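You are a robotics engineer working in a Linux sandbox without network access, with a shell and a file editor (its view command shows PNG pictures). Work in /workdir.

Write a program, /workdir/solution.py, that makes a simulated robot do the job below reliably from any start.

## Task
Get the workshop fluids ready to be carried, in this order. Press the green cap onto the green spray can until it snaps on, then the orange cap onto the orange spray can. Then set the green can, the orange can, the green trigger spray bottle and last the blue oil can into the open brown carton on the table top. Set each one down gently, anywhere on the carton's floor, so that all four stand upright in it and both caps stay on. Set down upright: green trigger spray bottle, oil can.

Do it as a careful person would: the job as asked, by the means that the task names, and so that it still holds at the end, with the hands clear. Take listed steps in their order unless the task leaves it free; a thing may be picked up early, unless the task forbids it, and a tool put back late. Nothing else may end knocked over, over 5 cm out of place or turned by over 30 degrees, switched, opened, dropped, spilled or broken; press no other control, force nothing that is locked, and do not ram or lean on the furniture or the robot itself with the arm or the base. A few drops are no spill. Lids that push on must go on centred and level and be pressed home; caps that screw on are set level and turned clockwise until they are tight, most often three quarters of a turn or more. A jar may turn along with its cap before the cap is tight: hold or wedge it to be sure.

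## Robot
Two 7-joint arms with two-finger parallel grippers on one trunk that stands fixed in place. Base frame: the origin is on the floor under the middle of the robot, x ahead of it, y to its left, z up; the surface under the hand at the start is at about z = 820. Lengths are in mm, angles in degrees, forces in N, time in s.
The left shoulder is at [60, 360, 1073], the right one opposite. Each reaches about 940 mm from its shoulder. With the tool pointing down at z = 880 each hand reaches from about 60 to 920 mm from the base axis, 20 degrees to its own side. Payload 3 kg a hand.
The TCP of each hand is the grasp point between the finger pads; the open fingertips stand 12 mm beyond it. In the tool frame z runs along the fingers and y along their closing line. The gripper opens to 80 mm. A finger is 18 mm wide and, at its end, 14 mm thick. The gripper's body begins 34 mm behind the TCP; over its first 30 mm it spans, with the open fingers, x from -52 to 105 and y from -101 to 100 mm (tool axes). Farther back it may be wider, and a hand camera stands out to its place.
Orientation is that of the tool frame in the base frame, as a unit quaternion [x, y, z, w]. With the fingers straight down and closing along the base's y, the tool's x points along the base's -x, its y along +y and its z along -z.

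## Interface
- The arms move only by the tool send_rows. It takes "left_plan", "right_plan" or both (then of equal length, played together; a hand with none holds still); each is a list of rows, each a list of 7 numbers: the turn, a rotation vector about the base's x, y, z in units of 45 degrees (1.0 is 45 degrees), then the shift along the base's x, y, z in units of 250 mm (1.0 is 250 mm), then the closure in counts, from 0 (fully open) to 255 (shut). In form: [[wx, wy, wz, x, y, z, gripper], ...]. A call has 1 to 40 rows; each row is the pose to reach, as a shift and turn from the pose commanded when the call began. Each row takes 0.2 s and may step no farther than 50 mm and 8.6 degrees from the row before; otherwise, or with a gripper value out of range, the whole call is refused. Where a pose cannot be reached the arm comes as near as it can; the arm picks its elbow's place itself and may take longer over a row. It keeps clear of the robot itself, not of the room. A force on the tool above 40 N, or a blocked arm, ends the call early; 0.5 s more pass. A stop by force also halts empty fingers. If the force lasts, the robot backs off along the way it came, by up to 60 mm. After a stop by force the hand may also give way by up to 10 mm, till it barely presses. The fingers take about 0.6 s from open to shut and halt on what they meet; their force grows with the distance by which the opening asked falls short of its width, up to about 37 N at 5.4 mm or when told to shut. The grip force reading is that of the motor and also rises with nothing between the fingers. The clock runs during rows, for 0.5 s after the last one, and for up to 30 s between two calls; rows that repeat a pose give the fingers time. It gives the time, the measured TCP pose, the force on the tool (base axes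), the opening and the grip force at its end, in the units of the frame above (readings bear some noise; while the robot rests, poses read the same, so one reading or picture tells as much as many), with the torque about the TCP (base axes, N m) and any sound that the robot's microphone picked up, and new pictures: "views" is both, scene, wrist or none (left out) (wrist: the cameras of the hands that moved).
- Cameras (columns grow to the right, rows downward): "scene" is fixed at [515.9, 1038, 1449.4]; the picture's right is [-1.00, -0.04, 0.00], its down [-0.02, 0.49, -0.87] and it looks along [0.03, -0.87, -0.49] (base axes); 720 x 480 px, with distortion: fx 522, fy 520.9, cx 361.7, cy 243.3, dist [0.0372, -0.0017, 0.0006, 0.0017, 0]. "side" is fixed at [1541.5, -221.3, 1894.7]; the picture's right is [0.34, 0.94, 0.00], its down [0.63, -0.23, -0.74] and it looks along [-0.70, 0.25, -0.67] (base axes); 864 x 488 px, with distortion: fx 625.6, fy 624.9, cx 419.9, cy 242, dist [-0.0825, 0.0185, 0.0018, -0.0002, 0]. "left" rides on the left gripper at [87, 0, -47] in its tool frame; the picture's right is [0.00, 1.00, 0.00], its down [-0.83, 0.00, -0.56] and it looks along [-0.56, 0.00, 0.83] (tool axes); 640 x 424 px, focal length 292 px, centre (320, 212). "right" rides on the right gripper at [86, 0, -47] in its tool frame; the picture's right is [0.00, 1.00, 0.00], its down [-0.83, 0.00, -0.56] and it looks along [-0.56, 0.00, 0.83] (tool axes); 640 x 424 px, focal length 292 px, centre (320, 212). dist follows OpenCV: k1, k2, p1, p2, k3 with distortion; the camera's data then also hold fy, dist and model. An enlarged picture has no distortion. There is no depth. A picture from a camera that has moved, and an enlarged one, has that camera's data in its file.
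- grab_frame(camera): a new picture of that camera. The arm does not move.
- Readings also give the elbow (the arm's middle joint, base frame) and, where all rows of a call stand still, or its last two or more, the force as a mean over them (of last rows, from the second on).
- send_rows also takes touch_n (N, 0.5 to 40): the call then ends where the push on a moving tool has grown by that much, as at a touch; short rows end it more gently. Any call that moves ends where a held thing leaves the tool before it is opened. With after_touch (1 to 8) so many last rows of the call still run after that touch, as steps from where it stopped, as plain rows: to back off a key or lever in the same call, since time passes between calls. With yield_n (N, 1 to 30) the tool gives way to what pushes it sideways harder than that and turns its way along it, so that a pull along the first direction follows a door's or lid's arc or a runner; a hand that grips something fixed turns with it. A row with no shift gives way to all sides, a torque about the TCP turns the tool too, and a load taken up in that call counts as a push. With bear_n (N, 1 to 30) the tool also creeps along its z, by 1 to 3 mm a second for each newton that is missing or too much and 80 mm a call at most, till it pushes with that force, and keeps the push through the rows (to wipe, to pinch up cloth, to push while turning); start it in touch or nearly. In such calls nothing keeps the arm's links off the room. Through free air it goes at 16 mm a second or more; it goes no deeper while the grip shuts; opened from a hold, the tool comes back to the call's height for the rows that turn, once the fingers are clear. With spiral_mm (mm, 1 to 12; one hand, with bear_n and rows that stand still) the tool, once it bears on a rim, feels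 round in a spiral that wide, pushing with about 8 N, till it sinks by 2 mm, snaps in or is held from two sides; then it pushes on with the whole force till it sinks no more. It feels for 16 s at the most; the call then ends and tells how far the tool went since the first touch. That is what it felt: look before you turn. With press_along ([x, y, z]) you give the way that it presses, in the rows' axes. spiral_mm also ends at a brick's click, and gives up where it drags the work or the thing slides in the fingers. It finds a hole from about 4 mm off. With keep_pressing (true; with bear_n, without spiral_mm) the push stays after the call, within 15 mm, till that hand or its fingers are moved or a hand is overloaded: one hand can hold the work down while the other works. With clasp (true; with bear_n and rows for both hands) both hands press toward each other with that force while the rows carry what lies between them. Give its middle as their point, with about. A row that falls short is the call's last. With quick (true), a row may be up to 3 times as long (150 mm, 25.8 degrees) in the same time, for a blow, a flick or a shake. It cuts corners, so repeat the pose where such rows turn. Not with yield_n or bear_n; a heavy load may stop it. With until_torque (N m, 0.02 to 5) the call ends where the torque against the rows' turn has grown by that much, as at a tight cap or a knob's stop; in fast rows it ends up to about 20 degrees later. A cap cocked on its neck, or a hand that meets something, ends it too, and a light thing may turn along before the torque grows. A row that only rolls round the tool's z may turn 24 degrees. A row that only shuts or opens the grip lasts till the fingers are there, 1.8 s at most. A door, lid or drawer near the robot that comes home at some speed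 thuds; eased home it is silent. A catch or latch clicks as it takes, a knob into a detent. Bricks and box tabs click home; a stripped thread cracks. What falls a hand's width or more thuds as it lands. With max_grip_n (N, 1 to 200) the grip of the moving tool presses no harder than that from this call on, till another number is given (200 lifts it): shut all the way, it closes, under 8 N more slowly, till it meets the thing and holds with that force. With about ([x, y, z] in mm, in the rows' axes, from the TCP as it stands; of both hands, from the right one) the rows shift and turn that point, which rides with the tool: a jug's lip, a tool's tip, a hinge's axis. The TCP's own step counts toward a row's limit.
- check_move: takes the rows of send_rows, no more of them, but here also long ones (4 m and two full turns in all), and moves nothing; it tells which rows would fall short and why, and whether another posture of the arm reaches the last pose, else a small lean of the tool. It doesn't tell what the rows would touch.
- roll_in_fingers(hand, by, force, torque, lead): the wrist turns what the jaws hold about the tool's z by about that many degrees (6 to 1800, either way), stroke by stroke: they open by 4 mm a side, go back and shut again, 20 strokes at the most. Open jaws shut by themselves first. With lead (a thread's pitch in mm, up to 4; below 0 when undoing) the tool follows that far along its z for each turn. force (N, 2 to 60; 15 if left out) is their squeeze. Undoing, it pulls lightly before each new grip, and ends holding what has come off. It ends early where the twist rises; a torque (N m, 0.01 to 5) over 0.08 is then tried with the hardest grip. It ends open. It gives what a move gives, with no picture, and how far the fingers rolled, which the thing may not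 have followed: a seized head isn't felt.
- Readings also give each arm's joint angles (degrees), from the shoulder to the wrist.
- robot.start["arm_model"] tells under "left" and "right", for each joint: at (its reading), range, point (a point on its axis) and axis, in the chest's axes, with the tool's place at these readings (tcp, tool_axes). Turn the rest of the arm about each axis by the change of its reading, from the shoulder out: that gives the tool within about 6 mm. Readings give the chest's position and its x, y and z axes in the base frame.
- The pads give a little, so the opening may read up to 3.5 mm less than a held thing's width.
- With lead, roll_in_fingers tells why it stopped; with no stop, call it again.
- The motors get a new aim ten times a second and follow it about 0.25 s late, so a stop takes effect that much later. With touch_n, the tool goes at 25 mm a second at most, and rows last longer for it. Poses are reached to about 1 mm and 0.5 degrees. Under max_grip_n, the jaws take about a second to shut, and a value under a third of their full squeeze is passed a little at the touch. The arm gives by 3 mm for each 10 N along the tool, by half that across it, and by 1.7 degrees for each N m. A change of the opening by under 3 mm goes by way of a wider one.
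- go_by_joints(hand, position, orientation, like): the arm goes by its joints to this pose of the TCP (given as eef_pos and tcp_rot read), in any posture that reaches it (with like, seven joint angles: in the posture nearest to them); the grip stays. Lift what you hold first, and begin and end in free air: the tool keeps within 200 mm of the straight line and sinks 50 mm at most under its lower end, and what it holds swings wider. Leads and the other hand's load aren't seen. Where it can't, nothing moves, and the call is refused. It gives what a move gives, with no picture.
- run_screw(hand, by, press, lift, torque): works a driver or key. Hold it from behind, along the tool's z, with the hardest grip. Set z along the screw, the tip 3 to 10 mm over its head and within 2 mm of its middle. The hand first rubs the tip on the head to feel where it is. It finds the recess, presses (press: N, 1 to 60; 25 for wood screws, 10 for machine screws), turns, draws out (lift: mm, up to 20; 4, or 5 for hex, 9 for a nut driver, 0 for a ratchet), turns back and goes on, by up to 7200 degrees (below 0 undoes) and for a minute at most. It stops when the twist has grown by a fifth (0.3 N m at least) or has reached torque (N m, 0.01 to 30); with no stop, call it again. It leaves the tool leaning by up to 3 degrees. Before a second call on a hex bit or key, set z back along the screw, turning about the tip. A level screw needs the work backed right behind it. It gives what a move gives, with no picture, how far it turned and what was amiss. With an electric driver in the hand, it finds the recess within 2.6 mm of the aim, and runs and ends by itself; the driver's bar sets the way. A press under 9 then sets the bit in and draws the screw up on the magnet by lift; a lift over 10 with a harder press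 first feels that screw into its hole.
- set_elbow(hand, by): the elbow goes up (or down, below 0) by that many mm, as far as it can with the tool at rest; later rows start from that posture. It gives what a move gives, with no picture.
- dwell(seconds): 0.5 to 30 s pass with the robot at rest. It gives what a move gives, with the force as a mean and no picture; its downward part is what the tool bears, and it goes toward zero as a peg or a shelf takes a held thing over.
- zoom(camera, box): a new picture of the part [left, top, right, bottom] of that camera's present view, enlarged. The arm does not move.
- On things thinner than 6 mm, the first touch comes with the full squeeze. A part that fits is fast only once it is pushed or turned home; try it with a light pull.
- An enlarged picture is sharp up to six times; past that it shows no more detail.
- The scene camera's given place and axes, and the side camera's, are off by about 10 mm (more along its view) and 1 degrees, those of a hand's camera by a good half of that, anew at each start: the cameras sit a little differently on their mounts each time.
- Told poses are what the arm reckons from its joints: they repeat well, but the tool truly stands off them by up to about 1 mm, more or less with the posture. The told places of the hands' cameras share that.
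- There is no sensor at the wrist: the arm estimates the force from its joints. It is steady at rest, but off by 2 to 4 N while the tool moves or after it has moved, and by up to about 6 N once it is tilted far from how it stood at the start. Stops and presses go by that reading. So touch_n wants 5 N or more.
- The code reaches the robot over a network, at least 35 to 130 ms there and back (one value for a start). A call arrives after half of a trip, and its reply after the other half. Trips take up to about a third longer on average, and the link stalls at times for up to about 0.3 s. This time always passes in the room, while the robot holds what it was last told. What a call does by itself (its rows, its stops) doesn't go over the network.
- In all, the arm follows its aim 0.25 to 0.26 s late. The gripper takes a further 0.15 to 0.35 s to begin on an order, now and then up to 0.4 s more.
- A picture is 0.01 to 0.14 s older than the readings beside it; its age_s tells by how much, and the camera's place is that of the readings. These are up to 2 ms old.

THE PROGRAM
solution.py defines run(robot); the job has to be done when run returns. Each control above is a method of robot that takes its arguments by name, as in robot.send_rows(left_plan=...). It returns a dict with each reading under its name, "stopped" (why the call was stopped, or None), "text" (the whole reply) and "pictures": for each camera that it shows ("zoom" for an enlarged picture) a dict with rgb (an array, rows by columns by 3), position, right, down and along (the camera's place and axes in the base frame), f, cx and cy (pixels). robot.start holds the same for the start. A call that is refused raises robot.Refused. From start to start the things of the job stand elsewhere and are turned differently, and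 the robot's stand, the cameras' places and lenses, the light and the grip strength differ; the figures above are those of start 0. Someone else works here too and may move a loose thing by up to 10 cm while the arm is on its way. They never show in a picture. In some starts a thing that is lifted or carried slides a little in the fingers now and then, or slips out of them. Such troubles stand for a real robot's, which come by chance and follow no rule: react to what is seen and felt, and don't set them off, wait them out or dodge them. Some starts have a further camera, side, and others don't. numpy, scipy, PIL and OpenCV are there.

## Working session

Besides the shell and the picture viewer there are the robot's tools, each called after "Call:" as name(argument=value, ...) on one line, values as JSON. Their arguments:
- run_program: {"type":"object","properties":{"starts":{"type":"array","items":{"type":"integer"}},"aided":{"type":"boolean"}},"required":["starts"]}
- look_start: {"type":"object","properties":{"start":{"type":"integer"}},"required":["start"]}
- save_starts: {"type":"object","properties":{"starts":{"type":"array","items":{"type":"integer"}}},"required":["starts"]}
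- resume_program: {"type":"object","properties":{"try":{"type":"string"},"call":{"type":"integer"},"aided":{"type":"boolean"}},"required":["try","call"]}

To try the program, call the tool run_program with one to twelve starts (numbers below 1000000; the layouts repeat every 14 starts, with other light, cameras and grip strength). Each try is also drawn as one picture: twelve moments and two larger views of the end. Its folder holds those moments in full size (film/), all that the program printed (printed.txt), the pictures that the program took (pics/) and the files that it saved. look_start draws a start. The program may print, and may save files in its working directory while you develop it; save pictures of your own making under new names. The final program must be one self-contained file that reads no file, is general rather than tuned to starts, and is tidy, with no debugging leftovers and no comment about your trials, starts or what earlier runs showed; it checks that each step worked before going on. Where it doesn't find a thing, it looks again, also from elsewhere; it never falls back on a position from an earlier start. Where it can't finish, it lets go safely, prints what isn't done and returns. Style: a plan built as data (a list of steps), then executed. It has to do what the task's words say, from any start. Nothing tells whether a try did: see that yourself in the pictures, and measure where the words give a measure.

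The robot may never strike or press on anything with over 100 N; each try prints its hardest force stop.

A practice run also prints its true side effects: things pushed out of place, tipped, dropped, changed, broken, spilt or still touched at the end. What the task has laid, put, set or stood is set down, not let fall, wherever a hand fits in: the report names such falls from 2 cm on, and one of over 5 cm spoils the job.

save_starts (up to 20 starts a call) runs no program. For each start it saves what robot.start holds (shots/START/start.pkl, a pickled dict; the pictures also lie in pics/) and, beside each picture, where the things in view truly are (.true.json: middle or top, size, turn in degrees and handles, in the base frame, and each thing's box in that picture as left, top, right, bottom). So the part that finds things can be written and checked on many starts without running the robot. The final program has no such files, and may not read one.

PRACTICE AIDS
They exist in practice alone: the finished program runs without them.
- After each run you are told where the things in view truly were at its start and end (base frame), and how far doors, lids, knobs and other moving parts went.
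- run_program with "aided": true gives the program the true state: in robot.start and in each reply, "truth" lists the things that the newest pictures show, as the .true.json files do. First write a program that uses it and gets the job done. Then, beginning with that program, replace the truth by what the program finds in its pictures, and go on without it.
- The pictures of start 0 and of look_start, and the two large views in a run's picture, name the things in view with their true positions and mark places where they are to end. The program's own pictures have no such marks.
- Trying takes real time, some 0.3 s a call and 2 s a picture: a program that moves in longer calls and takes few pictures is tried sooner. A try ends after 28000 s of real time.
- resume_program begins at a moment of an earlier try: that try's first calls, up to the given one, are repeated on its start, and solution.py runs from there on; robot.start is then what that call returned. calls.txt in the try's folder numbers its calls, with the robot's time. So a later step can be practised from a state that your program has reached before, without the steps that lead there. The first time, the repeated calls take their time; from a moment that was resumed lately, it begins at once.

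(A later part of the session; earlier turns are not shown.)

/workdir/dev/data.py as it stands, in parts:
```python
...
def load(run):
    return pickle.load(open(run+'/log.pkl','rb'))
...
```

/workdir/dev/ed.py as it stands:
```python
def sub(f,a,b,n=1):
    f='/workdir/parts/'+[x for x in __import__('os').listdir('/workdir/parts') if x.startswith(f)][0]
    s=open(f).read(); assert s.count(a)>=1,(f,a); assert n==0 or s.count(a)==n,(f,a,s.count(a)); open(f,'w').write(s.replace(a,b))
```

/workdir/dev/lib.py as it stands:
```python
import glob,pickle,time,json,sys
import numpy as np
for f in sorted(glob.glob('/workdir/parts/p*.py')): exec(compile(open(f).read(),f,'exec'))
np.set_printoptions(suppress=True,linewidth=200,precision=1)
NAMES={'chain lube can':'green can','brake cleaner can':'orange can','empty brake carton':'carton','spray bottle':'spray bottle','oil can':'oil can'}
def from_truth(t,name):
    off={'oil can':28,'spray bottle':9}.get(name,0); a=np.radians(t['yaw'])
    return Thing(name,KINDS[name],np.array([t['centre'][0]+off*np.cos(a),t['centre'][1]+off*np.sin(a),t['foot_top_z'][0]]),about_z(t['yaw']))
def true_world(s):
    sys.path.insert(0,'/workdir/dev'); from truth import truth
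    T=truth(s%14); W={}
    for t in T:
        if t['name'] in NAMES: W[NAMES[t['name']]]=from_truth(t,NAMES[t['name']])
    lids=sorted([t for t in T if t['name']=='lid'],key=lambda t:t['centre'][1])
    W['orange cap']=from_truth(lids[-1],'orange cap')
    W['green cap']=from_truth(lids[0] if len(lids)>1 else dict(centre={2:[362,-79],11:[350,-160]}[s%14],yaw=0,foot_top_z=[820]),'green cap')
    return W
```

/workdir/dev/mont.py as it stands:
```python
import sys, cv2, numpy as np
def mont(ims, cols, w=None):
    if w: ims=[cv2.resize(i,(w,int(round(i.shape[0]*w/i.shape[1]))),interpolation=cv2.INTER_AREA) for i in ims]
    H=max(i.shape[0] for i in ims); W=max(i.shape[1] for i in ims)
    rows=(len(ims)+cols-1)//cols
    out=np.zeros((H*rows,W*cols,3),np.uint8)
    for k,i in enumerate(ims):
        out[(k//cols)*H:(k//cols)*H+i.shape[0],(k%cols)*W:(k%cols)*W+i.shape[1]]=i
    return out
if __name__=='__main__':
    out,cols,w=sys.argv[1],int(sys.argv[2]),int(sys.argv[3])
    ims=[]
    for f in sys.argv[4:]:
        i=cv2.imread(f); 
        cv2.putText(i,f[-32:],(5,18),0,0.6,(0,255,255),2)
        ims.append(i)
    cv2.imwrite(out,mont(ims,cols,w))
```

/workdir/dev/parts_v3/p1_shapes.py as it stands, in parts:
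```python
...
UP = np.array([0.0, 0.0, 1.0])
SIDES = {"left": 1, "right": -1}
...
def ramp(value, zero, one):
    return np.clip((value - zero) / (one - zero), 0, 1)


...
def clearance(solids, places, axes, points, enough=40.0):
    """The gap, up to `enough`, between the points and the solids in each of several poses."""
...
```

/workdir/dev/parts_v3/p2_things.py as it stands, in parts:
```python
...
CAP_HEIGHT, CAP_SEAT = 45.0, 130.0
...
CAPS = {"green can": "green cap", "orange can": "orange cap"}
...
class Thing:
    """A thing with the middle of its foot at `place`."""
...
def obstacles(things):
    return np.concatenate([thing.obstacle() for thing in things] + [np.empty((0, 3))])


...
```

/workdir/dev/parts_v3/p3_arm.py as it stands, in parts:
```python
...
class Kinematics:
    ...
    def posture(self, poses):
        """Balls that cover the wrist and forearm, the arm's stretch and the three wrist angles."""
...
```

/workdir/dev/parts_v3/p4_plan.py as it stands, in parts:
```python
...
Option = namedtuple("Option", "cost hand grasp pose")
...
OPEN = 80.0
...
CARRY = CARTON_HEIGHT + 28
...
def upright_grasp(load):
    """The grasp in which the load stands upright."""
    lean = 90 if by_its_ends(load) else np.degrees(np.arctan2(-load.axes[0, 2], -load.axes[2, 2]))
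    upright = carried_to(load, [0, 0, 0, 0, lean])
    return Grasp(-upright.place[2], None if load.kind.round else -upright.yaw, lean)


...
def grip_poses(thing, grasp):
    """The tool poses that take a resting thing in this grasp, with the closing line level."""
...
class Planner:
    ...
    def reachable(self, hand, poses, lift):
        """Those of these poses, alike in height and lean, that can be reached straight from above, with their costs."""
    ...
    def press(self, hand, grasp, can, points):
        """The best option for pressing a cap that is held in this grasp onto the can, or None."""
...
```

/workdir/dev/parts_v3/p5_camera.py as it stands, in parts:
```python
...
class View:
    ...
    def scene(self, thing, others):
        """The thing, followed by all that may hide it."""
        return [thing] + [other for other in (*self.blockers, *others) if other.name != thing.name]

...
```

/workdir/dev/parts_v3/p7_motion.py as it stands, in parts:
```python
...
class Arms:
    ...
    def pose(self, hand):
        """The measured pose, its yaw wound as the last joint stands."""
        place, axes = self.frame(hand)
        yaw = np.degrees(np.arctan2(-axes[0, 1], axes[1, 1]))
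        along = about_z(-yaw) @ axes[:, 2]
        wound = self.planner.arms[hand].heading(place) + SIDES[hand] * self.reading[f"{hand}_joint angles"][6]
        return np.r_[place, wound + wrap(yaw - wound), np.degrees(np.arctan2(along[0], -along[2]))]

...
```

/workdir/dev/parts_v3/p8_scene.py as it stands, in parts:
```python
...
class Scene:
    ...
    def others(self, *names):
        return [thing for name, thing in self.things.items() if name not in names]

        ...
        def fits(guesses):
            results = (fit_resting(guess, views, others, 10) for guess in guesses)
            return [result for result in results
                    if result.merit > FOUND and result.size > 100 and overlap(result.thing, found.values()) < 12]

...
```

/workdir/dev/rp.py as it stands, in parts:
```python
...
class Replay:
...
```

Call:
run_program(starts=[63,64,65,66,67,68,69,70,71,72,73,74])

```text
start 63: the program ran to its end; ended at 303 s after 177 calls; force stops 0; side effects: none; picture: runs/021_start63/film.png
truly, at the start (base frame, mm): chain lube can middle [782.0, -325.0, 901.0], turned -70.0 degrees; brake cleaner can middle [715.0, 305.0, 901.0], turned -95.0 degrees; empty brake carton middle [771.0, 48.0, 865.0], turned -96.0 degrees; spray bottle middle [600.0, 196.0, 932.0], turned 77.0 degrees; oil can middle [526.0, 24.0, 913.0], turned -48.0 degrees; spray bottle trigger middle [593.0, 166.0, 1000.0], turned to -0.0 degrees (shut 0.0, open 20.0); lid middle [610.0, -191.0, 843.0], turned -90.0 degrees; lid middle [600.0, 309.0, 843.0], turned -90.0 degrees
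truly, at the end (base frame, mm): chain lube can middle [811.0, -7.0, 904.0], turned -4.0 degrees; brake cleaner can middle [832.0, 151.0, 904.0], turned -118.0 degrees; empty brake carton middle [771.0, 48.0, 865.0], turned -96.0 degrees; spray bottle middle [724.0, 119.0, 935.0], turned 84.0 degrees; oil can middle [737.0, -3.0, 916.0], turned -126.0 degrees
truly, parts that move: spray bottle trigger turns from 0 (shut) to 20 (open) degrees: -0 at the start, -0 to -0 on the way, -0 at the end; sliding jaw slides from 0 (shut) to 125 (open) mm: 0 at the start, 0 to 0 on the way, 0 at the end; red rebound knob turns from 0 (shut) to 180 (open) degrees: 0 at the start, 0 to 0 on the way, 0 at the end

start 64: the program ran to its end; ended at 320 s after 175 calls; force stops 0; side effects: none; picture: runs/021_start64/film.png
truly, at the start (base frame, mm): chain lube can middle [628.0, -323.0, 901.0], turned -148.0 degrees; brake cleaner can middle [539.0, 222.0, 901.0], turned -178.0 degrees; empty brake carton middle [616.0, -1.0, 865.0], turned -101.0 degrees; spray bottle middle [393.0, 107.0, 932.0], turned 136.0 degrees; oil can middle [394.0, -61.0, 913.0], turned 96.0 degrees; spray bottle trigger middle [415.0, 86.0, 1000.0], turned to -0.0 degrees (shut 0.0, open 20.0); lid middle [460.0, -245.0, 843.0], turned -90.0 degrees; lid middle [450.0, 255.0, 843.0], turned -90.0 degrees; slide gauge middle [811.0, -105.0, 826.0], turned -90.0 degrees
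truly, at the end (base frame, mm): chain lube can middle [615.0, 1.0, 904.0], turned -118.0 degrees; brake cleaner can middle [588.0, 116.0, 904.0], turned 156.0 degrees; empty brake carton middle [616.0, -1.0, 865.0], turned -101.0 degrees; spray bottle middle [684.0, 76.0, 935.0], turned 94.0 degrees; oil can middle [596.0, -88.0, 916.0], turned -40.0 degrees
truly, parts that move: spray bottle trigger turns from 0 (shut) to 20 (open) degrees: -0 at the start, -0 to -0 on the way, -0 at the end; red rebound knob turns from 0 (shut) to 180 (open) degrees: 0 at the start, 0 to 0 on the way, 0 at the end; sliding jaw slides from 0 (shut) to 125 (open) mm: 0 at the start, 0 to 0 on the way, 0 at the end

start 65: the program ran to its end; ended at 347 s after 195 calls; force stops 0; side effects: none; picture: runs/021_start65/film.png
truly, at the start (base frame, mm): chain lube can middle [823.0, -388.0, 901.0], turned 94.0 degrees; brake cleaner can middle [698.0, 429.0, 901.0], turned -83.0 degrees; empty brake carton middle [792.0, 40.0, 865.0], turned -88.0 degrees; spray bottle middle [524.0, 166.0, 932.0], turned -18.0 degrees; oil can middle [578.0, -20.0, 913.0], turned 89.0 degrees; spray bottle trigger middle [495.0, 176.0, 1000.0], turned to -0.0 degrees (shut 0.0, open 20.0); lid middle [610.0, -165.0, 843.0], turned -90.0 degrees; lid middle [600.0, 335.0, 843.0], turned -90.0 degrees
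truly, at the end (base frame, mm): chain lube can middle [844.0, -66.0, 904.0], turned 151.0 degrees; brake cleaner can middle [747.0, -69.0, 904.0], turned -81.0 degrees; empty brake carton middle [792.0, 40.0, 865.0], turned -88.0 degrees; spray bottle middle [784.0, 42.0, 935.0], turned -179.0 degrees; oil can middle [851.0, 101.0, 916.0], turned 122.0 degrees
truly, parts that move: spray bottle trigger turns from 0 (shut) to 20 (open) degrees: -0 at the start, -0 to -0 on the way, -0 at the end; sliding jaw slides from 0 (shut) to 125 (open) mm: -0 at the start, -0 to -0 on the way, -0 at the end; red rebound knob turns from 0 (shut) to 180 (open) degrees: 0 at the start, 0 to 0 on the way, 0 at the end
226 trouble: the spray bottle is not where it was

start 66: the program ran to its end; ended at 306 s after 170 calls; force stops 0; side effects: none; picture: runs/021_start66/film.png
truly, at the start (base frame, mm): chain lube can middle [659.0, -475.0, 901.0], turned 149.0 degrees; brake cleaner can middle [543.0, 415.0, 901.0], turned 65.0 degrees; empty brake carton middle [639.0, 5.0, 865.0], turned 87.0 degrees; spray bottle middle [388.0, 122.0, 932.0], turned 180.0 degrees; oil can middle [363.0, -52.0, 913.0], turned -9.0 degrees; spray bottle trigger middle [419.0, 122.0, 1000.0], turned to -0.0 degrees (shut 0.0, open 20.0); lid middle [469.0, -250.0, 843.0], turned -90.0 degrees; lid middle [459.0, 250.0, 843.0], turned -90.0 degrees; parts brush middle [810.0, -390.0, 837.0], turned -80.0 degrees
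truly, at the end (base frame, mm): chain lube can middle [687.0, -26.0, 904.0], turned -174.0 degrees; brake cleaner can middle [595.0, 118.0, 904.0], turned 42.0 degrees; empty brake carton middle [639.0, 5.0, 865.0], turned 87.0 degrees; spray bottle middle [693.0, 98.0, 935.0], turned -78.0 degrees; oil can middle [603.0, -47.0, 916.0], turned -109.0 degrees
truly, parts that move: spray bottle trigger turns from 0 (shut) to 20 (open) degrees: -0 at the start, -0 to -0 on the way, -0 at the end; red rebound knob turns from 0 (shut) to 180 (open) degrees: 0 at the start, 0 to 0 on the way, 0 at the end; sliding jaw slides from 0 (shut) to 125 (open) mm: 0 at the start, 0 to 0 on the way, 0 at the end

start 67: the program ran to its end; ended at 472 s after 261 calls; force stops 0; side effects: none; picture: runs/021_start67/film.png
truly, at the start (base frame, mm): chain lube can middle [412.0, -426.0, 901.0], turned 161.0 degrees; brake cleaner can middle [798.0, 169.0, 901.0], turned -41.0 degrees; empty brake carton middle [614.0, -143.0, 865.0], turned 45.0 degrees; spray bottle middle [510.0, 142.0, 932.0], turned 0.0 degrees; oil can middle [399.0, -56.0, 913.0], turned -38.0 degrees; spray bottle trigger middle [479.0, 142.0, 1000.0], turned to -0.0 degrees (shut 0.0, open 20.0); lid middle [696.0, 201.0, 843.0], turned -135.0 degrees; slide gauge middle [696.0, -309.0, 826.0], turned -135.0 degrees; parts brush middle [580.0, -495.0, 837.0], turned -125.0 degrees; sliding jaw middle [752.0, -278.0, 828.0], slid to 0.0 (shut 0.0, open 125.0); sponge middle [743.0, -502.0, 836.0]
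truly, at the end (base frame, mm): chain lube can middle [727.0, -102.0, 904.0], turned -174.0 degrees; brake cleaner can middle [653.0, -28.0, 904.0], turned -55.0 degrees; empty brake carton middle [614.0, -143.0, 865.0], turned 45.0 degrees; spray bottle middle [644.0, -174.0, 935.0], turned 75.0 degrees; oil can middle [552.0, -222.0, 916.0], turned 135.0 degrees; spray bottle trigger middle [636.0, -204.0, 1003.0], turned to -0.0 degrees (shut 0.0, open 20.0); parts brush middle [580.0, -495.0, 837.0], turned -125.0 degrees
truly, parts that move: spray bottle trigger turns from 0 (shut) to 20 (open) degrees: -0 at the start, -0 to -0 on the way, -0 at the end; sliding jaw slides from 0 (shut) to 125 (open) mm: 0 at the start, 0 to 0 on the way, 0 at the end; red rebound knob turns from 0 (shut) to 180 (open) degrees: 0 at the start, 0 to 0 on the way, 0 at the end
74 trouble: no hand can bring the green cap to its place
152 trouble: no hand can bring the green cap to its place

start 68: the program ran to its end; ended at 321 s after 181 calls; force stops 0; side effects: none; picture: runs/021_start68/film.png
truly, at the start (base frame, mm): chain lube can middle [872.0, -519.0, 901.0], turned 25.0 degrees; brake cleaner can middle [674.0, 278.0, 901.0], turned -69.0 degrees; empty brake carton middle [790.0, -129.0, 865.0], turned -90.0 degrees; spray bottle middle [618.0, -40.0, 932.0], turned 179.0 degrees; oil can middle [611.0, -208.0, 913.0], turned -99.0 degrees; spray bottle trigger middle [649.0, -41.0, 1000.0], turned to -0.0 degrees (shut 0.0, open 20.0); lid middle [600.0, 121.0, 843.0], turned -90.0 degrees; lid middle [610.0, -379.0, 843.0], turned -90.0 degrees
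truly, at the end (base frame, mm): chain lube can middle [835.0, -156.0, 904.0], turned 80.0 degrees; brake cleaner can middle [835.0, -21.0, 904.0], turned -54.0 degrees; empty brake carton middle [790.0, -129.0, 865.0], turned -90.0 degrees; spray bottle middle [743.0, -38.0, 935.0], turned -105.0 degrees; oil can middle [754.0, -179.0, 916.0], turned -104.0 degrees
truly, parts that move: spray bottle trigger turns from 0 (shut) to 20 (open) degrees: -0 at the start, -0 to -0 on the way, -0 at the end; red rebound knob turns from 0 (shut) to 180 (open) degrees: 0 at the start, 0 to 0 on the way, 0 at the end; sliding jaw slides from 0 (shut) to 125 (open) mm: 0 at the start, 0 to 0 on the way, 0 at the end

start 69: the program ran to its end; ended at 320 s after 174 calls; force stops 0; side effects: none; picture: runs/021_start69/film.png
truly, at the start (base frame, mm): chain lube can middle [827.0, -302.0, 901.0], turned -38.0 degrees; brake cleaner can middle [635.0, 447.0, 901.0], turned 164.0 degrees; empty brake carton middle [786.0, -47.0, 865.0], turned -79.0 degrees; spray bottle middle [683.0, 323.0, 932.0], turned -103.0 degrees; oil can middle [523.0, 95.0, 913.0], turned 6.0 degrees; spray bottle trigger middle [690.0, 353.0, 1000.0], turned to -0.0 degrees (shut 0.0, open 20.0); lid middle [600.0, 282.0, 843.0], turned -90.0 degrees; lid middle [610.0, -218.0, 843.0], turned -90.0 degrees
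truly, at the end (base frame, mm): chain lube can middle [856.0, -145.0, 904.0], turned 9.0 degrees; brake cleaner can middle [749.0, -138.0, 904.0], turned 175.0 degrees; empty brake carton middle [786.0, -47.0, 865.0], turned -79.0 degrees; spray bottle middle [817.0, -44.0, 935.0], turned 176.0 degrees; oil can middle [776.0, 51.0, 916.0], turned 176.0 degrees
truly, parts that move: spray bottle trigger turns from 0 (shut) to 20 (open) degrees: -0 at the start, -0 to -0 on the way, -0 at the end; sliding jaw slides from 0 (shut) to 125 (open) mm: 0 at the start, 0 to 0 on the way, 0 at the end; red rebound knob turns from 0 (shut) to 180 (open) degrees: 0 at the start, 0 to 0 on the way, 0 at the end

start 70: the program ran to its end; ended at 300 s after 174 calls; force stops 0; side effects: none; picture: runs/021_start70/film.png
truly, at the start (base frame, mm): chain lube can middle [792.0, -263.0, 901.0], turned 49.0 degrees; brake cleaner can middle [670.0, 584.0, 901.0], turned -109.0 degrees; empty brake carton middle [790.0, 94.0, 865.0], turned -90.0 degrees; spray bottle middle [550.0, 215.0, 932.0], turned -99.0 degrees; oil can middle [516.0, 69.0, 913.0], turned -179.0 degrees; spray bottle trigger middle [555.0, 246.0, 1000.0], turned to -0.0 degrees (shut 0.0, open 20.0); lid middle [600.0, 344.0, 843.0], turned -90.0 degrees; lid middle [610.0, -156.0, 843.0], turned -90.0 degrees
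truly, at the end (base frame, mm): chain lube can middle [840.0, -15.0, 904.0], turned 9.0 degrees; brake cleaner can middle [740.0, -16.0, 904.0], turned -128.0 degrees; empty brake carton middle [790.0, 94.0, 865.0], turned -90.0 degrees; spray bottle middle [757.0, 93.0, 935.0], turned 180.0 degrees; oil can middle [841.0, 140.0, 916.0], turned 105.0 degrees
truly, parts that move: spray bottle trigger turns from 0 (shut) to 20 (open) degrees: -0 at the start, -0 to -0 on the way, -0 at the end; sliding jaw slides from 0 (shut) to 125 (open) mm: 0 at the start, 0 to 0 on the way, 0 at the end; red rebound knob turns from 0 (shut) to 180 (open) degrees: 0 at the start, 0 to 0 on the way, 0 at the end

start 71: the program ran to its end; ended at 423 s after 244 calls; force stops 0; side effects: none; picture: runs/021_start71/film.png
truly, at the start (base frame, mm): chain lube can middle [625.0, -455.0, 901.0], turned -115.0 degrees; brake cleaner can middle [444.0, 406.0, 901.0], turned 177.0 degrees; empty brake carton middle [640.0, -60.0, 865.0], turned -90.0 degrees; spray bottle middle [418.0, 60.0, 932.0], turned 158.0 degrees; oil can middle [417.0, -93.0, 913.0], turned -22.0 degrees; spray bottle trigger middle [446.0, 48.0, 1000.0], turned to -0.0 degrees (shut 0.0, open 20.0); thru axle middle [760.0, 233.0, 864.0], turned -41.0 degrees; lid middle [460.0, -310.0, 843.0], turned -90.0 degrees; red rebound knob middle [737.0, 310.0, 839.0], turned to 0.0 degrees (shut 0.0, open 180.0); lid middle [450.0, 190.0, 843.0], turned -90.0 degrees; suspension fork middle [944.0, 237.0, 855.0], turned -39.0 degrees
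truly, at the end (base frame, mm): chain lube can middle [641.0, -61.0, 904.0], turned -75.0 degrees; brake cleaner can middle [589.0, 47.0, 904.0], turned 143.0 degrees; empty brake carton middle [640.0, -60.0, 865.0], turned -90.0 degrees; spray bottle middle [694.0, 27.0, 935.0], turned 105.0 degrees; oil can middle [636.0, -147.0, 916.0], turned -29.0 degrees
truly, parts that move: spray bottle trigger turns from 0 (shut) to 20 (open) degrees: -0 at the start, -0 to -0 on the way, -0 at the end; red rebound knob turns from 0 (shut) to 180 (open) degrees: 0 at the start, 0 to 0 on the way, 0 at the end; sliding jaw slides from 0 (shut) to 125 (open) mm: 0 at the start, 0 to 0 on the way, 0 at the end
200 trouble: the left hand has nothing in its fingers
303 trouble: the right hand has nothing in its fingers

start 72: the program ran to its end; ended at 551 s after 278 calls; force stops 0; side effects: spray tipped; oil can tipped; spray on the floor; oil can on the floor; spray was dropped, not set down; picture: runs/021_start72/film.png
truly, at the start (base frame, mm): chain lube can middle [401.0, -332.0, 901.0], turned 118.0 degrees; brake cleaner can middle [742.0, 191.0, 901.0], turned -26.0 degrees; empty brake carton middle [655.0, -55.0, 865.0], turned -135.0 degrees; spray bottle middle [590.0, 230.0, 932.0], turned -52.0 degrees; oil can middle [453.0, 109.0, 913.0], turned 53.0 degrees; spray bottle trigger middle [571.0, 254.0, 1000.0], turned to -0.0 degrees (shut 0.0, open 20.0); lid middle [708.0, 282.0, 843.0], turned -135.0 degrees; lid middle [362.0, -79.0, 843.0], turned -135.0 degrees
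truly, at the end (base frame, mm): chain lube can middle [613.0, -168.0, 904.0], turned 128.0 degrees; brake cleaner can middle [655.0, -55.0, 904.0], turned -66.0 degrees; empty brake carton middle [655.0, -55.0, 865.0], turned -135.0 degrees; spray bottle middle [577.0, 150.0, 22.0], turned 164.0 degrees; oil can middle [-220.0, 405.0, 33.0], turned -34.0 degrees; parts brush middle [580.0, -495.0, 837.0], turned -125.0 degrees
truly, parts that move: spray bottle trigger turns from 0 (shut) to 20 (open) degrees: -0 at the start, -0 to -0 on the way, -0 at the end; sliding jaw slides from 0 (shut) to 125 (open) mm: 0 at the start, 0 to 0 on the way, 0 at the end; red rebound knob turns from 0 (shut) to 180 (open) degrees: 0 at the start, 0 to 0 on the way, 0 at the end
207 trouble: the left hand has nothing in its fingers
256 trouble: cannot find the spray bottle and the oil can
325 trouble: cannot find the spray bottle and the oil can
393 trouble: cannot find the spray bottle and the oil can
458 trouble: cannot find the spray bottle and the oil can
523 trouble: cannot find the spray bottle and the oil can
551 not done: set the spray bottle into the carton
551 not done: set the oil can into the carton

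start 73: the program ran to its end; ended at 304 s after 173 calls; force stops 0; side effects: none; picture: runs/021_start73/film.png
truly, at the start (base frame, mm): chain lube can middle [813.0, -285.0, 901.0], turned -106.0 degrees; brake cleaner can middle [696.0, 334.0, 901.0], turned -170.0 degrees; empty brake carton middle [766.0, 0.0, 865.0], turned -90.0 degrees; spray bottle middle [572.0, 78.0, 932.0], turned -127.0 degrees; oil can middle [536.0, -90.0, 913.0], turned -90.0 degrees; spray bottle trigger middle [591.0, 102.0, 1000.0], turned to -0.0 degrees (shut 0.0, open 20.0); lid middle [576.0, 250.0, 843.0], turned -90.0 degrees; lid middle [586.0, -250.0, 843.0], turned -90.0 degrees
truly, at the end (base frame, mm): chain lube can middle [811.0, -31.0, 904.0], turned -120.0 degrees; brake cleaner can middle [816.0, 112.0, 904.0], turned -165.0 degrees; empty brake carton middle [766.0, 0.0, 865.0], turned -90.0 degrees; spray bottle middle [710.0, 92.0, 935.0], turned 75.0 degrees; oil can middle [735.0, -53.0, 916.0], turned -107.0 degrees
truly, parts that move: spray bottle trigger turns from 0 (shut) to 20 (open) degrees: -0 at the start, -0 to -0 on the way, -0 at the end; sliding jaw slides from 0 (shut) to 125 (open) mm: 0 at the start, 0 to 0 on the way, 0 at the end; red rebound knob turns from 0 (shut) to 180 (open) degrees: 0 at the start, 0 to 0 on the way, 0 at the end

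start 74: the program ran to its end; ended at 325 s after 175 calls; force stops 0; side effects: none; picture: runs/021_start74/film.png
truly, at the start (base frame, mm): chain lube can middle [834.0, -351.0, 901.0], turned -30.0 degrees; brake cleaner can middle [639.0, 378.0, 901.0], turned -176.0 degrees; empty brake carton middle [757.0, 34.0, 865.0], turned -87.0 degrees; spray bottle middle [532.0, 152.0, 932.0], turned 177.0 degrees; oil can middle [513.0, -77.0, 913.0], turned -122.0 degrees; spray bottle trigger middle [562.0, 151.0, 1000.0], turned to -0.0 degrees (shut 0.0, open 20.0); lid middle [570.0, -250.0, 843.0], turned -90.0 degrees; lid middle [560.0, 250.0, 843.0], turned -90.0 degrees
truly, at the end (base frame, mm): chain lube can middle [809.0, -70.0, 904.0], turned 54.0 degrees; brake cleaner can middle [713.0, -75.0, 904.0], turned 107.0 degrees; empty brake carton middle [757.0, 34.0, 865.0], turned -87.0 degrees; spray bottle middle [722.0, 32.0, 935.0], turned 138.0 degrees; oil can middle [797.0, 84.0, 916.0], turned 92.0 degrees
truly, parts that move: spray bottle trigger turns from 0 (shut) to 20 (open) degrees: -0 at the start, -0 to -0 on the way, -0 at the end; sliding jaw slides from 0 (shut) to 125 (open) mm: 0 at the start, 0 to 0 on the way, 0 at the end; red rebound knob turns from 0 (shut) to 180 (open) degrees: 0 at the start, 0 to 0 on the way, 0 at the end
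```

```bash
cd /workdir; grep -n "nothing in its" -B12 -A4 runs/021_start72/trace.txt | cut -c1-160; grep -n "locate\|##" runs/021_start67/trace.txt | cut -c1-290;  grep -n "trouble" -B4 runs/021_start65/trace.txt | cut -c1-160; grep -n "nothing in its" -B4 -A1 runs/021_start71/trace.txt | cut -c1-160; grep locate runs/021_start71/trace.txt | cut -c1-260
```

```text
113-look 31 left let_go
114-## done: set the orange can into the carton
115-191.8 l [626.3, 84.4, 1084.6, -64.3, 0.2] F[0.6, 2.7, -1.0] w79.9  
116-193.6 l [595.2, 223.6, 1110.9, -52.5, -0.3] F[-1.1, 1.1, -0.5] w79.9  
117-look 32 left take
118-195.3 l [597.4, 223.5, 1095.7, -51.6, 0.2] F[0.3, 2.2, 0.9] w79.9  
119-199.3 l [596.5, 222.8, 1026.1, -51.7, 0.2] F[-0.8, 2.1, 1.3] w79.9  
120-look 33 left take
121-201.5 l [596.4, 222.7, 1026.4, -51.7, 0.2] F[-1.9, 1.7, 2.4] w23.8  
122-203.1 l [596.2, 223.0, 1056.0, -51.6, -0.0] F[-0.5, 2.0, -6.2] w23.8  
123-204.8 l [596.3, 223.0, 1144.8, -51.7, 0.2] F[-0.3, 1.2, -6.0] w23.8  
124-206.8 l [573.6, 67.3, 1145.4, -86.1, -0.2] F[-0.5, 2.1, -6.0] w23.8  
125:## trouble: the left hand has nothing in its fingers
126-211.1 l [560.0, -26.6, 1150.3, -107.4, -0.0] F[-1.2, 3.0, 1.4] w79.9  
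127-213.7 l [479.5, 221.8, 1200.4, -78.5, 9.1] F[-0.7, 1.7, 1.4] w79.9  
128-216.1 l [399.9, 470.1, 1249.6, -50.4, 18.1] F[-1.2, 0.5, 1.4] w79.9  
129-look 34 left survey
18:locate 12 missing [] carton[612, -142, 820]y45t0 spray bottle[518, 142, 820]y-0t0 oil can[421, -75, 820]y-38t0 green cap[348, -160, 820]y0t0 green can[410, -427, 820]y0t0 orange cap[696, 200, 820]y0t0 orange can[799, 169, 820]y0t0
41:## trouble: no hand can bring the green cap to its place
62:locate 12 missing [] carton[612, -142, 820]y45t0 spray bottle[518, 141, 820]y-0t0 oil can[421, -75, 820]y-38t0 green can[411, -426, 820]y0t0 orange cap[696, 200, 820]y0t0 orange can[799, 169, 820]y0t0 green cap[850, 420, 820]y0t0
85:## trouble: no hand can bring the green cap to its place
106:locate 12 missing [] carton[612, -142, 820]y45t0 spray bottle[518, 141, 820]y-1t0 oil can[421, -74, 820]y-38t0 green can[411, -426, 820]y0t0 orange cap[696, 200, 820]y0t0 orange can[799, 169, 820]y0t0 green cap[248, -229, 820]y0t0
130:## done: press the green cap onto the green can
156:## done: press the orange cap onto the orange can
178:## done: set the green can into the carton
202:## done: set the orange can into the carton
226:## done: set the spray bottle into the carton
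246:## done: set the oil can into the carton
267:locate 12 missing [] carton[614, -144, 820]y45t0 green can[726, -102, 823]y25t0 orange can[652, -28, 823]y-14t0 spray bottle[645, -165, 823]y74t0 oil can[531, -202, 823]y135t0
127-222.1 l [755.0, 41.3, 1030.9, -178.7, -20.7] F[-1.0, 0.0, -3.6] w23.9 1 (left hand): the force on the tool changed by as much as was asked; the commanded po
128-223.8 l [755.0, 40.9, 1031.2, -178.7, -20.7] F[-0.3, 0.2, 1.8] w80.0  
129-225.8 l [754.4, 40.8, 1116.5, -178.7, -20.7] F[-0.5, -0.8, -0.2] w80.0  
130-look 36 left let_go
131:## trouble: the spray bottle is not where it was
118-195.6 l [408.2, 64.3, 1026.4, -21.7, -0.0] F[0.4, -1.7, 0.7] w80.0  
119-look 33 left take
120-198.0 l [408.2, 64.2, 1026.5, -21.7, -0.0] F[1.0, -1.5, 0.4] w23.8  
121-199.6 l [407.8, 64.2, 1056.1, -21.7, -0.0] F[-0.8, -0.3, -5.1] w23.8  
122:## trouble: the left hand has nothing in its fingers
123-205.9 l [407.9, 64.7, 1144.8, -21.7, -0.0] F[-0.7, -1.2, -0.5] w80.0  
--
176-298.8 r [444.4, -104.5, 951.4, -22.1, -30.1] F[1.6, 0.6, 0.8] w80.0  
177-look 52 right take
178-301.3 r [444.4, -104.4, 951.5, -22.0, -30.1] F[1.9, 1.5, 0.7] w17.1  
179-302.9 r [444.3, -104.7, 981.4, -22.1, -30.1] F[0.7, 0.5, -4.4] w17.1  
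180:## trouble: the right hand has nothing in its fingers
181-307.7 r [444.5, -104.9, 1069.8, -22.0, -30.0] F[0.8, 2.2, -0.2] w79.5  
locate 12 missing [] carton[641, -60, 820]y90t0 spray bottle[409, 64, 820]y159t0 oil can[443, -103, 820]y-22t0 green cap[461, -311, 820]y0t0 green can[626, -456, 820]y0t0 orange cap[449, 191, 820]y0t0 orange can[444, 407, 820]y0t0
locate 12 missing [] carton[641, -60, 820]y90t0 oil can[442, -103, 820]y-22t0 green can[641, -61, 823]y40t0 orange can[590, 47, 823]y-34t0 spray bottle[411, 68, 820]y162t0
locate 12 missing [] carton[641, -60, 820]y90t0 green can[642, -61, 823]y40t0 orange can[590, 47, 823]y-34t0 spray bottle[692, 36, 823]y106t0 oil can[442, -104, 820]y-22t0
locate 12 missing [] carton[641, -60, 820]y90t0 green can[641, -61, 823]y40t0 orange can[590, 47, 823]y-34t0 spray bottle[692, 36, 823]y106t0 oil can[661, -162, 823]y-30t0
```

View /workdir/runs/021_start72/film.png

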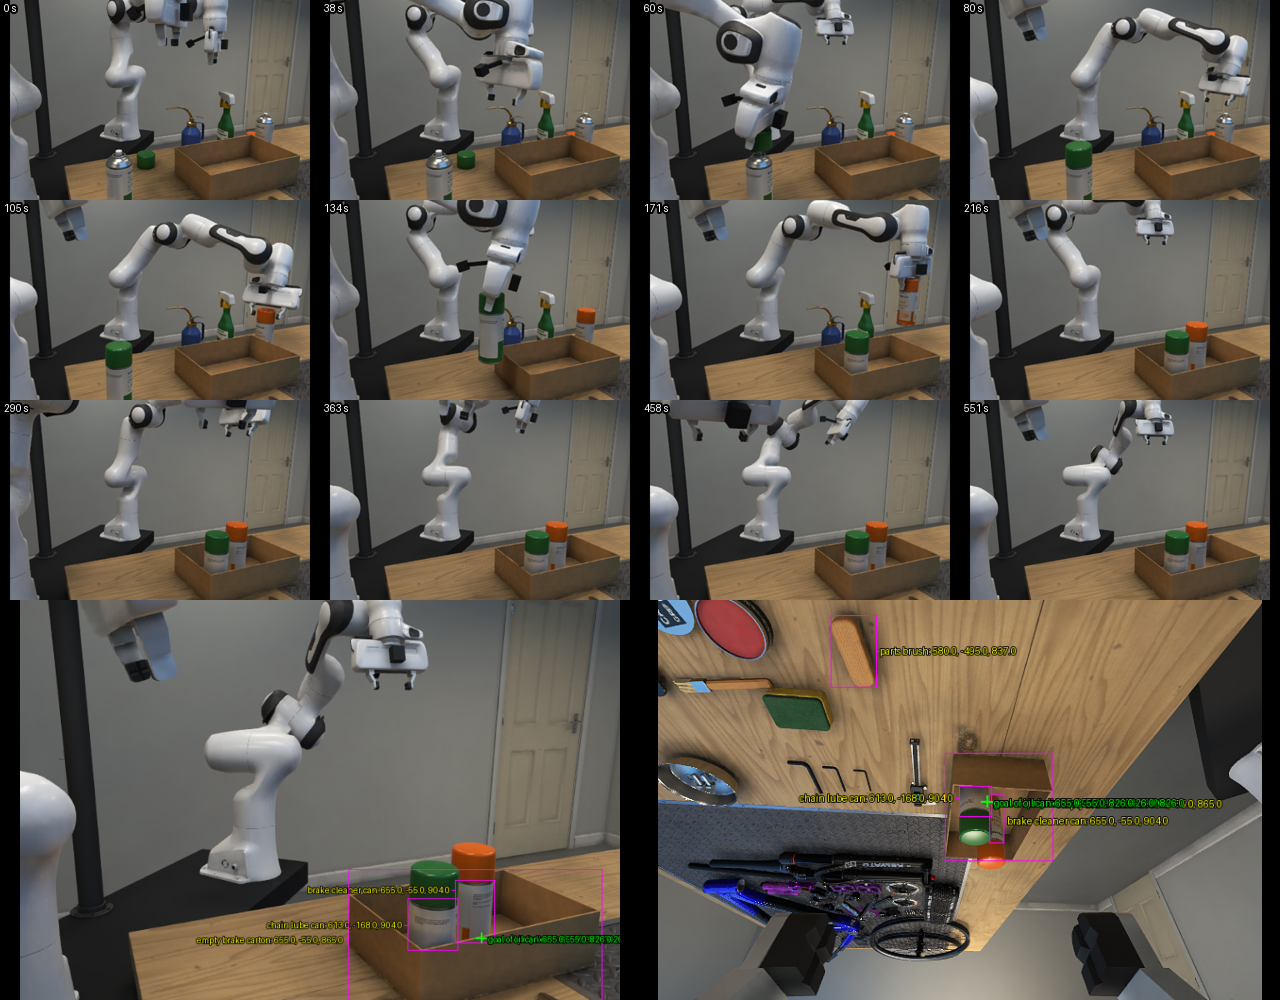

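```bash
cd /workdir/dev; export OPENBLAS_NUM_THREADS=1; sed -n 125,245p ../parts/p5_camera.py; cat > t24.py <<'E'
exec(open('/workdir/dev/rp.py').read().split("if __name__")[0])
for run in ('021_start67','019_start53'):
    R=Replay(run); sc=R.scene(12); P=R.P
    t=sc.things['green cap']; can=sc.things['green can']; others=sc.others('green cap','green can'); print(run,t.place,can.place,sc.things['oil can'].place,P.arms['right'].shoulder)
    for g in t.kind.grasps:
        ps,c=P.reachable('right',grip_poses(t,g),CARRY)
        gap=P.arms['right'].clearance(ps,OPEN,obstacles(others+[can])) if len(ps) else np.array([-99])
        pr=P.press('right',g,can,obstacles(others))
        print(g.lean,len(ps),gap.max().round(1),ps[gap.argmax()] if len(ps) else '', pr and round(pr.cost,1))
E
python t24.py
```

```text
class Bench:
    """Level slices over the bench that tell what some views together see at each place."""
    CELL, MARGIN = 5.0, 48
    XS, YS = np.arange(150, 1080, CELL), np.arange(-780, 780, CELL)

    def __init__(self, views):
        self.views, self.slices = views, {}

    @classmethod
    def lay(cls, view, image, height, fine):
        return view.level(image, np.array([cls.XS[0], cls.YS[0], height]), cls.CELL / fine,
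                          (fine * len(cls.XS), fine * len(cls.YS)))

    def slice(self, channel, height):
        """The share of the views that see a hue there or, for "edges", the direction in which they see edges."""
        if (channel, height) not in self.slices:
            total, count = 0, 0.7
            for view in self.views:
                if channel == "edges":
                    image, seen = self.lay(view, view.shades * CHANNEL_GAINS, height, 3)
                    dx, dy = cv2.Sobel(image, -1, 1, 0), cv2.Sobel(image, -1, 0, 1)
                    xx, xy, yy = (cv2.transform(a * b, np.ones((1, 3))) for a, b in ((dx, dx), (dx, dy), (dy, dy)))
                    grain = cv2.GaussianBlur(cv2.merge([part / (xx + yy + 0.3) for part in (xx - yy, 2 * xy)]), (0, 0), 1.3)
                    value, seen = grain[::3, ::3] @ np.complex64([1, 1j]), seen[::3, ::3]
                else:
                    value, seen = self.lay(view, view.hues[channel], height, 1)
                total, count = total + seen * value, count + np.float32(seen)
            self.slices[channel, height] = np.pad(total / count, self.MARGIN)
        return self.slices[channel, height]

    def bare_places(self):
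        """Places on the bench with nothing but its wood around them."""
        wood = self.slice("wood", TABLE)[self.MARGIN:-self.MARGIN, self.MARGIN:-self.MARGIN]
        bare = np.pad(cv2.medianBlur(np.uint8(wood > 0.45), 3)[1:-1, 1:-1], 1)
        room = cv2.distanceTransform(bare, cv2.DIST_L2, 5)[::10, ::10] * self.CELL
        return [np.array([self.XS[10 * j], self.YS[10 * i], TABLE]) for i, j in np.argwhere(room > 75)]

    def scores(self, thing):
        """How well the thing's marks agree with the views for each shift of it along the bench."""
        total = np.zeros((len(self.YS), len(self.XS)), np.float32)
        for channel, point, weight, tangent in thing.kind.marks:
            x, y, z = thing.to_base(point)
            layer = 12
            if channel == "edges":
                layer, weight = 2, -weight * complex(*(thing.axes @ tangent)[:2]).conjugate() ** 2
            if z > TABLE:
                image = self.slice(channel, TABLE + layer * ((z - TABLE) // layer + 0.5))
                i, j = self.MARGIN + round(y / self.CELL), self.MARGIN + round(x / self.CELL)
                total += (weight * image[i:i + len(self.YS), j:j + len(self.XS)]).real
        return total

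    def guesses(self, postures, count, apart=8, near=None):
        """The likeliest places, some cells apart, for a thing that is given in several postures at the origin."""
        scores = np.array([self.scores(posture) for posture in postures])
        if near is not None:
            scores[:, np.hypot(self.XS - near[0], self.YS[:, None] - near[1]) > NUDGE] = -np.inf
        found = []
        for _ in range(count):
            k, i, j = np.unravel_index(scores.argmax(), scores.shape)
            found.append(replace(postures[k], place=postures[k].place + [self.XS[j], self.YS[i], 0]))
            alike = [np.trace(posture.axes.T @ postures[k].axes) > 2.7 for posture in postures]
            scores[alike, max(i - apart, 0):i + apart + 1, max(j - apart, 0):j + apart + 1] = -np.inf
        return found


def bench_matches(views, reach):
    """Pixels of two views that show the same spot of the bench's pattern, for each pair of views."""
    half, fine = 13, 3
    border, maps, matches = half + reach + 1, [], []
    for view in views:
        image, seen = Bench.lay(view, view.shades[..., 0], TABLE, fine)
        pattern = np.tanh((cv2.GaussianBlur(image, (0, 0), 0.7) - cv2.GaussianBlur(image, (0, 0), 4.5)) / 0.04)
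        seen = cv2.erode(np.uint8(seen), np.ones((2 * half + 9,) * 2))
        maps.append((pattern, np.pad(seen[border:-border, border:-border], border)))
    for (i, (first, seen)), (j, (second, seen_too)) in itertools.combinations(enumerate(maps), 2):
        corners = cv2.goodFeaturesToTrack(first, 300, 0.003, 15, mask=seen & seen_too, blockSize=13)
        pairs = []
        for x, y in [] if corners is None else np.int32(corners[:, 0]):
            patch, area = (image[y - r:y + r + 1, x - r:x + r + 1] for image, r in ((first, half), (second, half + reach)))
            likeness = cv2.matchTemplate(area, patch, cv2.TM_CCOEFF_NORMED)
            _, best, _, (u, v) = cv2.minMaxLoc(likeness)
            if best > 0.7 and 0 < min(u, v) and max(u, v) < 2 * reach:
                near = likeness[v - 1:v + 2, u - 1:u + 2]
                mixed = (near[0, 2] + near[2, 0] - near[0, 0] - near[2, 2]) / 4
                bend = [[2 * best - near[1, 0] - near[1, 2], mixed], [mixed, 2 * best - near[0, 1] - near[2, 1]]]
                if np.linalg.eigvalsh(bend)[0] > 0.02:
                    peak = np.linalg.solve(bend, [near[1, 2] - near[1, 0], near[2, 1] - near[0, 1]]) / 2
                    pairs.append([(x, y, 0), (x + u - reach + peak[0], y + v - reach + peak[1], 0)])
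        if pairs:
            spots = np.array(pairs) * Bench.CELL / fine + [Bench.XS[0], Bench.YS[0], TABLE]
            matches.append((views[i], views[i].project(spots[:, 0]), views[j], views[j].project(spots[:, 1])))
    return matches


def calibrate(camera, views):
    """Finds the bench's tint in this camera, and the mount with which its views agree on the bench's pattern."""
    tints = np.concatenate([view.shades[::6, ::6, 1:].reshape(-1, 2) for view in views])
    tints = tints[tints[:, 0] - tints[:, 1] > 0.3]
    camera.bench = np.median(tints, 0)
    for _ in range(8):
        camera.bench = tints[np.argsort(np.linalg.norm(tints - camera.bench, axis=1))[:len(tints) // 2]].mean(0)

    def misses(mount, matches):
        for view in views:
            view.remount(mount)
        errors = [0.3 * mount / [1, 1, 1, 10, 10, 10]]
        for first, pixels, second, other_pixels in matches:
            a, b = first.on_level(pixels, TABLE), second.on_level(other_pixels, TABLE)
            parallax = unit((a - first.eye) / (TABLE - first.eye[2]) - (b - second.eye) / (TABLE - second.eye[2]))
            errors += [dot(a - b, parallax), np.cross(a - b, parallax)[:, 2]]
        return np.concatenate(errors)

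    for reach, scales in ((15, (5, 2, 1)), (4, (0.7, 0.4))):
        matches = bench_matches(views, reach)
        for scale in scales:
            camera.mount = least_squares(misses, camera.mount, loss="cauchy", f_scale=scale,
                                         x_scale=[0.1, 0.1, 0.1, 1, 1, 1], args=(matches,)).x
        for view in views:
            view.remount(camera.mount)
021_start67 [ 348.4 -160.   820. ] [ 410.4 -426.6  819.5] [420.7 -74.6 820. ] [  60.  -360.1 1073.2]
0 0 -99  0.6
15 28 -3.2 [ 348.4 -160.   843.   115.    15. ] 0.5
-15 45 2.3 [ 348.4 -160.   843.    30.   -15. ] 0.3
28 29 -6.5 [ 348.4 -160.   848.   130.    28. ] 0.7
-28 45 -6.5 [ 348.4 -160.   848.   -50.   -28. ] 0.5
34 0 -99  0.8
-34 45 -6.3 [ 348.4 -160.   850.   145.   -34. ] 0.6
40 0 -99  0.9
-40 45 -6.8 [ 348.4 -160.   852.   145.   -40. ] 0.7
019_start53 [ 350.1 -159.2  820. ] [ 412.8 -426.5  819.5] [421.4 -72.8 820. ] [  59.9 -360.1 1072.9]
0 61 20.8 [ 350.1 -159.2  840.    15.     0. ] 0.5
15 28 -3.2 [ 350.1 -159.2  843.   115.    15. ] 0.5
-15 45 2.0 [ 350.1 -159.2  843.    25.   -15. ] 0.3
28 29 -6.0 [ 350.1 -159.2  848.   130.    28. ] 0.7
-28 45 -6.0 [ 350.1 -159.2  848.   -50.   -28. ] 0.5
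34 0 -99  0.8
-34 45 -6.8 [ 350.1 -159.2  850.   -45.   -34. ] 0.6
40 0 -99  0.9
-40 45 -6.2 [ 350.1 -159.2  852.   145.   -40. ] 0.7
```

```bash
cd /workdir/dev; export OPENBLAS_NUM_THREADS=1; python - <<'E'
import pickle
st=pickle.load(open('/workdir/shots/3/start.pkl','rb')); print(st['arm_model']['right']['range'])
from ed import sub
sub('p3','(stretch - 265) / 80','(stretch - 235) / 110')
sub('p4','''        """The best option for setting a load on the bench, as nearly upright as the grasp allows."""
        arm, points, grasp, options = self.arms[hand], obstacles(others), upright_grasp(load), []
''','''        """The best option for setting a load on the bench, near its goal and as upright as the grasp allows."""
        arm, points, grasp, options = self.arms[hand], obstacles(others), upright_grasp(load), []
        goal = next(other.place for other in others if other.name == CANS.get(load.name, "carton"))
''')
sub('p4','''            nearness = 3 * ramp(np.linalg.norm((points - place)[:, :2], axis=1).min(initial=999), 220, 40)
            options += [Option(cost + nearness + tilt, hand, grasp, pose)
''','''            room = np.linalg.norm((points - place)[:, :2], axis=1).min()
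            drawback = 3 * ramp(room, 220, 40) + np.linalg.norm(place - goal) / 250 + tilt
            options += [Option(cost + drawback, hand, grasp, pose)
''')
sub('p4','if load.name in CAPS.values() else 0','if load.name in CANS else 0')
sub('p2','''CAPS = {"green can": "green cap", "orange can": "orange cap"}
''','''CAPS = {"green can": "green cap", "orange can": "orange cap"}
CANS = {cap: can for can, cap in CAPS.items()}
''')
sub('p8','name in CAPS.values() and','name in CANS and')
sub('p8','''            results += fits(Thing(name, kind, self.things[can].place + CAP_SEAT * UP, np.eye(3))
                            for can in set(self.things) - self.snapped if CAPS.get(can) == name)
''','''            if CANS.get(name) in set(self.things) - self.snapped:
                results += fits([Thing(name, kind, self.things[CANS[name]].place + CAP_SEAT * UP, np.eye(3))])
''')
E
python t24.py | head -3; grep -h "joint" ../runs/021_start67/calls.txt | head -2; python - <<'E'
exec(open('/workdir/dev/rp.py').read().split("if __name__")[0])
import itertools
rows=[]
for run in glob.glob('/workdir/runs/021_start6[357]')+glob.glob('/workdir/runs/019_start53'):
    R=Replay(run.split('/')[-1])
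    for k,l in enumerate(R.L):
        sc=R.scene(k)
        for h in SIDES: rows.append((round(float(R.P.arms[h].posture(sc.arms.pose(h))[1])),l['last'][h+'_joint angles'][3]))
print(sorted(set(rows))[:8])
E
(timeout 500 python t17.py lying 4 > o1.txt 2>&1 &) ; timeout 500 python tp.py > o2.txt 2>&1; cat o2.txt; sleep 60; cat o1.txt
```

```text
[[-164.0, 164.0], [-99.0, 99.0], [-164.0, 164.0], [6.0, 174.0], [-164.0, 164.0], [-33.0, 179.0], [-209.0, 119.0]]
021_start67 [ 348.4 -160.   820. ] [ 410.4 -426.6  819.5] [420.7 -74.6 820. ] [  60.  -360.1 1073.2]
0 61 20.4 [ 348.4 -160.   840.    15.     0. ] 0.3
15 30 -3.2 [ 348.4 -160.   843.   115.    15. ] 0.5
[(267, 164.4), (272, 163.3), (290, 159.2), (292, 160.1), (297, 159.1), (305, 156.7), (309, 156.9), (329, 152.2)]
0 |r 0 c0.4^215|l -34 c2.4^215|r 34 c0.7+1.0^121|l 15 c0.3+0.4^121|l -15 c0.4+0.7^120|l 30 c1.4+1.2^188 7s
1 |r 0 c0.8^215|l -28 c1.8^215|r 0 c0.0+0.0^121|l 0 c0.1+0.0^121|l 0 c0.0+0.6^263|r -30 c0.6+0.6^121 12s
2 |r 0 c1.1^215|l -28 c2.7^215|r 0 c0.4+0.0^121|l 0 c0.0+0.4^121|l 0 c0.1+0.8^121|l 30 c0.7+0.6^121 8s
3 |r 15 c1.1^215|l 0 c0.3^215|r 28 c0.5+0.6^121|l 15 c0.3+0.6^121|l 0 c0.2+0.4^121|r 30 c0.6+1.0^121 8s
4 |r 15 c1.1^215|l -34 c6.8^215|r 15 c0.3+0.8^121|l 15 c0.4+0.7^121|l 15 c0.3+0.3^121|l -38 c1.1+1.2^263 8s
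5 |r 0 c0.1^215|l -28 c3.4^215|r 28 c0.6+0.8^121|l 34 c0.7+1.1^121|r 15 c1.0+0.8^263|l 30 c0.8+1.1^121 6s
6 |r -15 c1.1^215|l -28 c1.8^215|r 0 c0.0+0.4^121|l -15 c0.3+0.3^120|l 0 c0.1+0.0^121|r -30 c1.0+0.6^121 11s
7 |r 0 c0.2^215|l -40 c4.9^215|r 28 c0.6+0.7^121|l 15 c0.3+0.6^121|l 0 c0.2+0.3^121|r 30 c0.7+1.4^121 8s
8 |r -28 c1.9^215|l 28 c3.5^215|r 0 c0.0+0.0^121|l 0 c0.0+0.0^121|l 0 c0.0+0.5^263|r -30 c0.6+0.7^121 10s
9 |r 28 c2.2^215|l -15 c1.2^215|r 28 c0.5+0.8^121|l 28 c0.6+0.9^121|l -15 c0.3+0.8^120|l 30 c0.6+1.3^188 7s
10 |r 0 c0.5^215|l -28 c1.8^215|r 0 c0.0+0.0^121|l 0 c0.0+0.0^121|l 0 c0.1+0.4^263|r 30 c0.8+0.8^121 12s
11 |r 0 c2.9^215|l -34 c2.8^215|r 0 c0.3+0.1^121|l 15 c0.3+0.4^121|r 0 c0.6+0.2^188|r -30 c0.7+1.0^121 11s
12 |r 28 c1.9^215|l 0 c0.0^215|r 28 c0.7+0.6^121|l 40 c0.8+1.6^121|r 15 c0.8+0.6^121|r 30 c0.6+0.7^121 9s
13 |r -15 c1.2^215|l 15 c3.3^265|r 28 c0.5+0.7^121|l 28 c0.6+0.6^121|l 0 c0.2+1.2^188|r -30 c2.7+1.0^121 7s
 0 (55) | 115e,32, 15s| -115e,32, 12s| x g6[ 731. -213.] 0s| -58, 5s
 1 (48) | 90e,32, 8s| 90e,-58, 17s| 90e,-58, 7s| x g32[433. 316.] 0s
 2 (47) | 90e,-58, 12s| -58, 0s| -115e,-58, 14s| X g32[700. 272.] 2s
 3 (33) | 122,32, 12s| 115e,-58, 19s| -58, 1s| x g63[614. 235.] 0s
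 4 (41) | 90e,32, 13s| x g21[613. 214.] 0s| 90e,-58, 12s| x g45[585. 283.] 0s
 5 (52) | 32, 10s| x g23[678. 289.] 0s| -58, 0s| x g52[585. 207.] 0s
```

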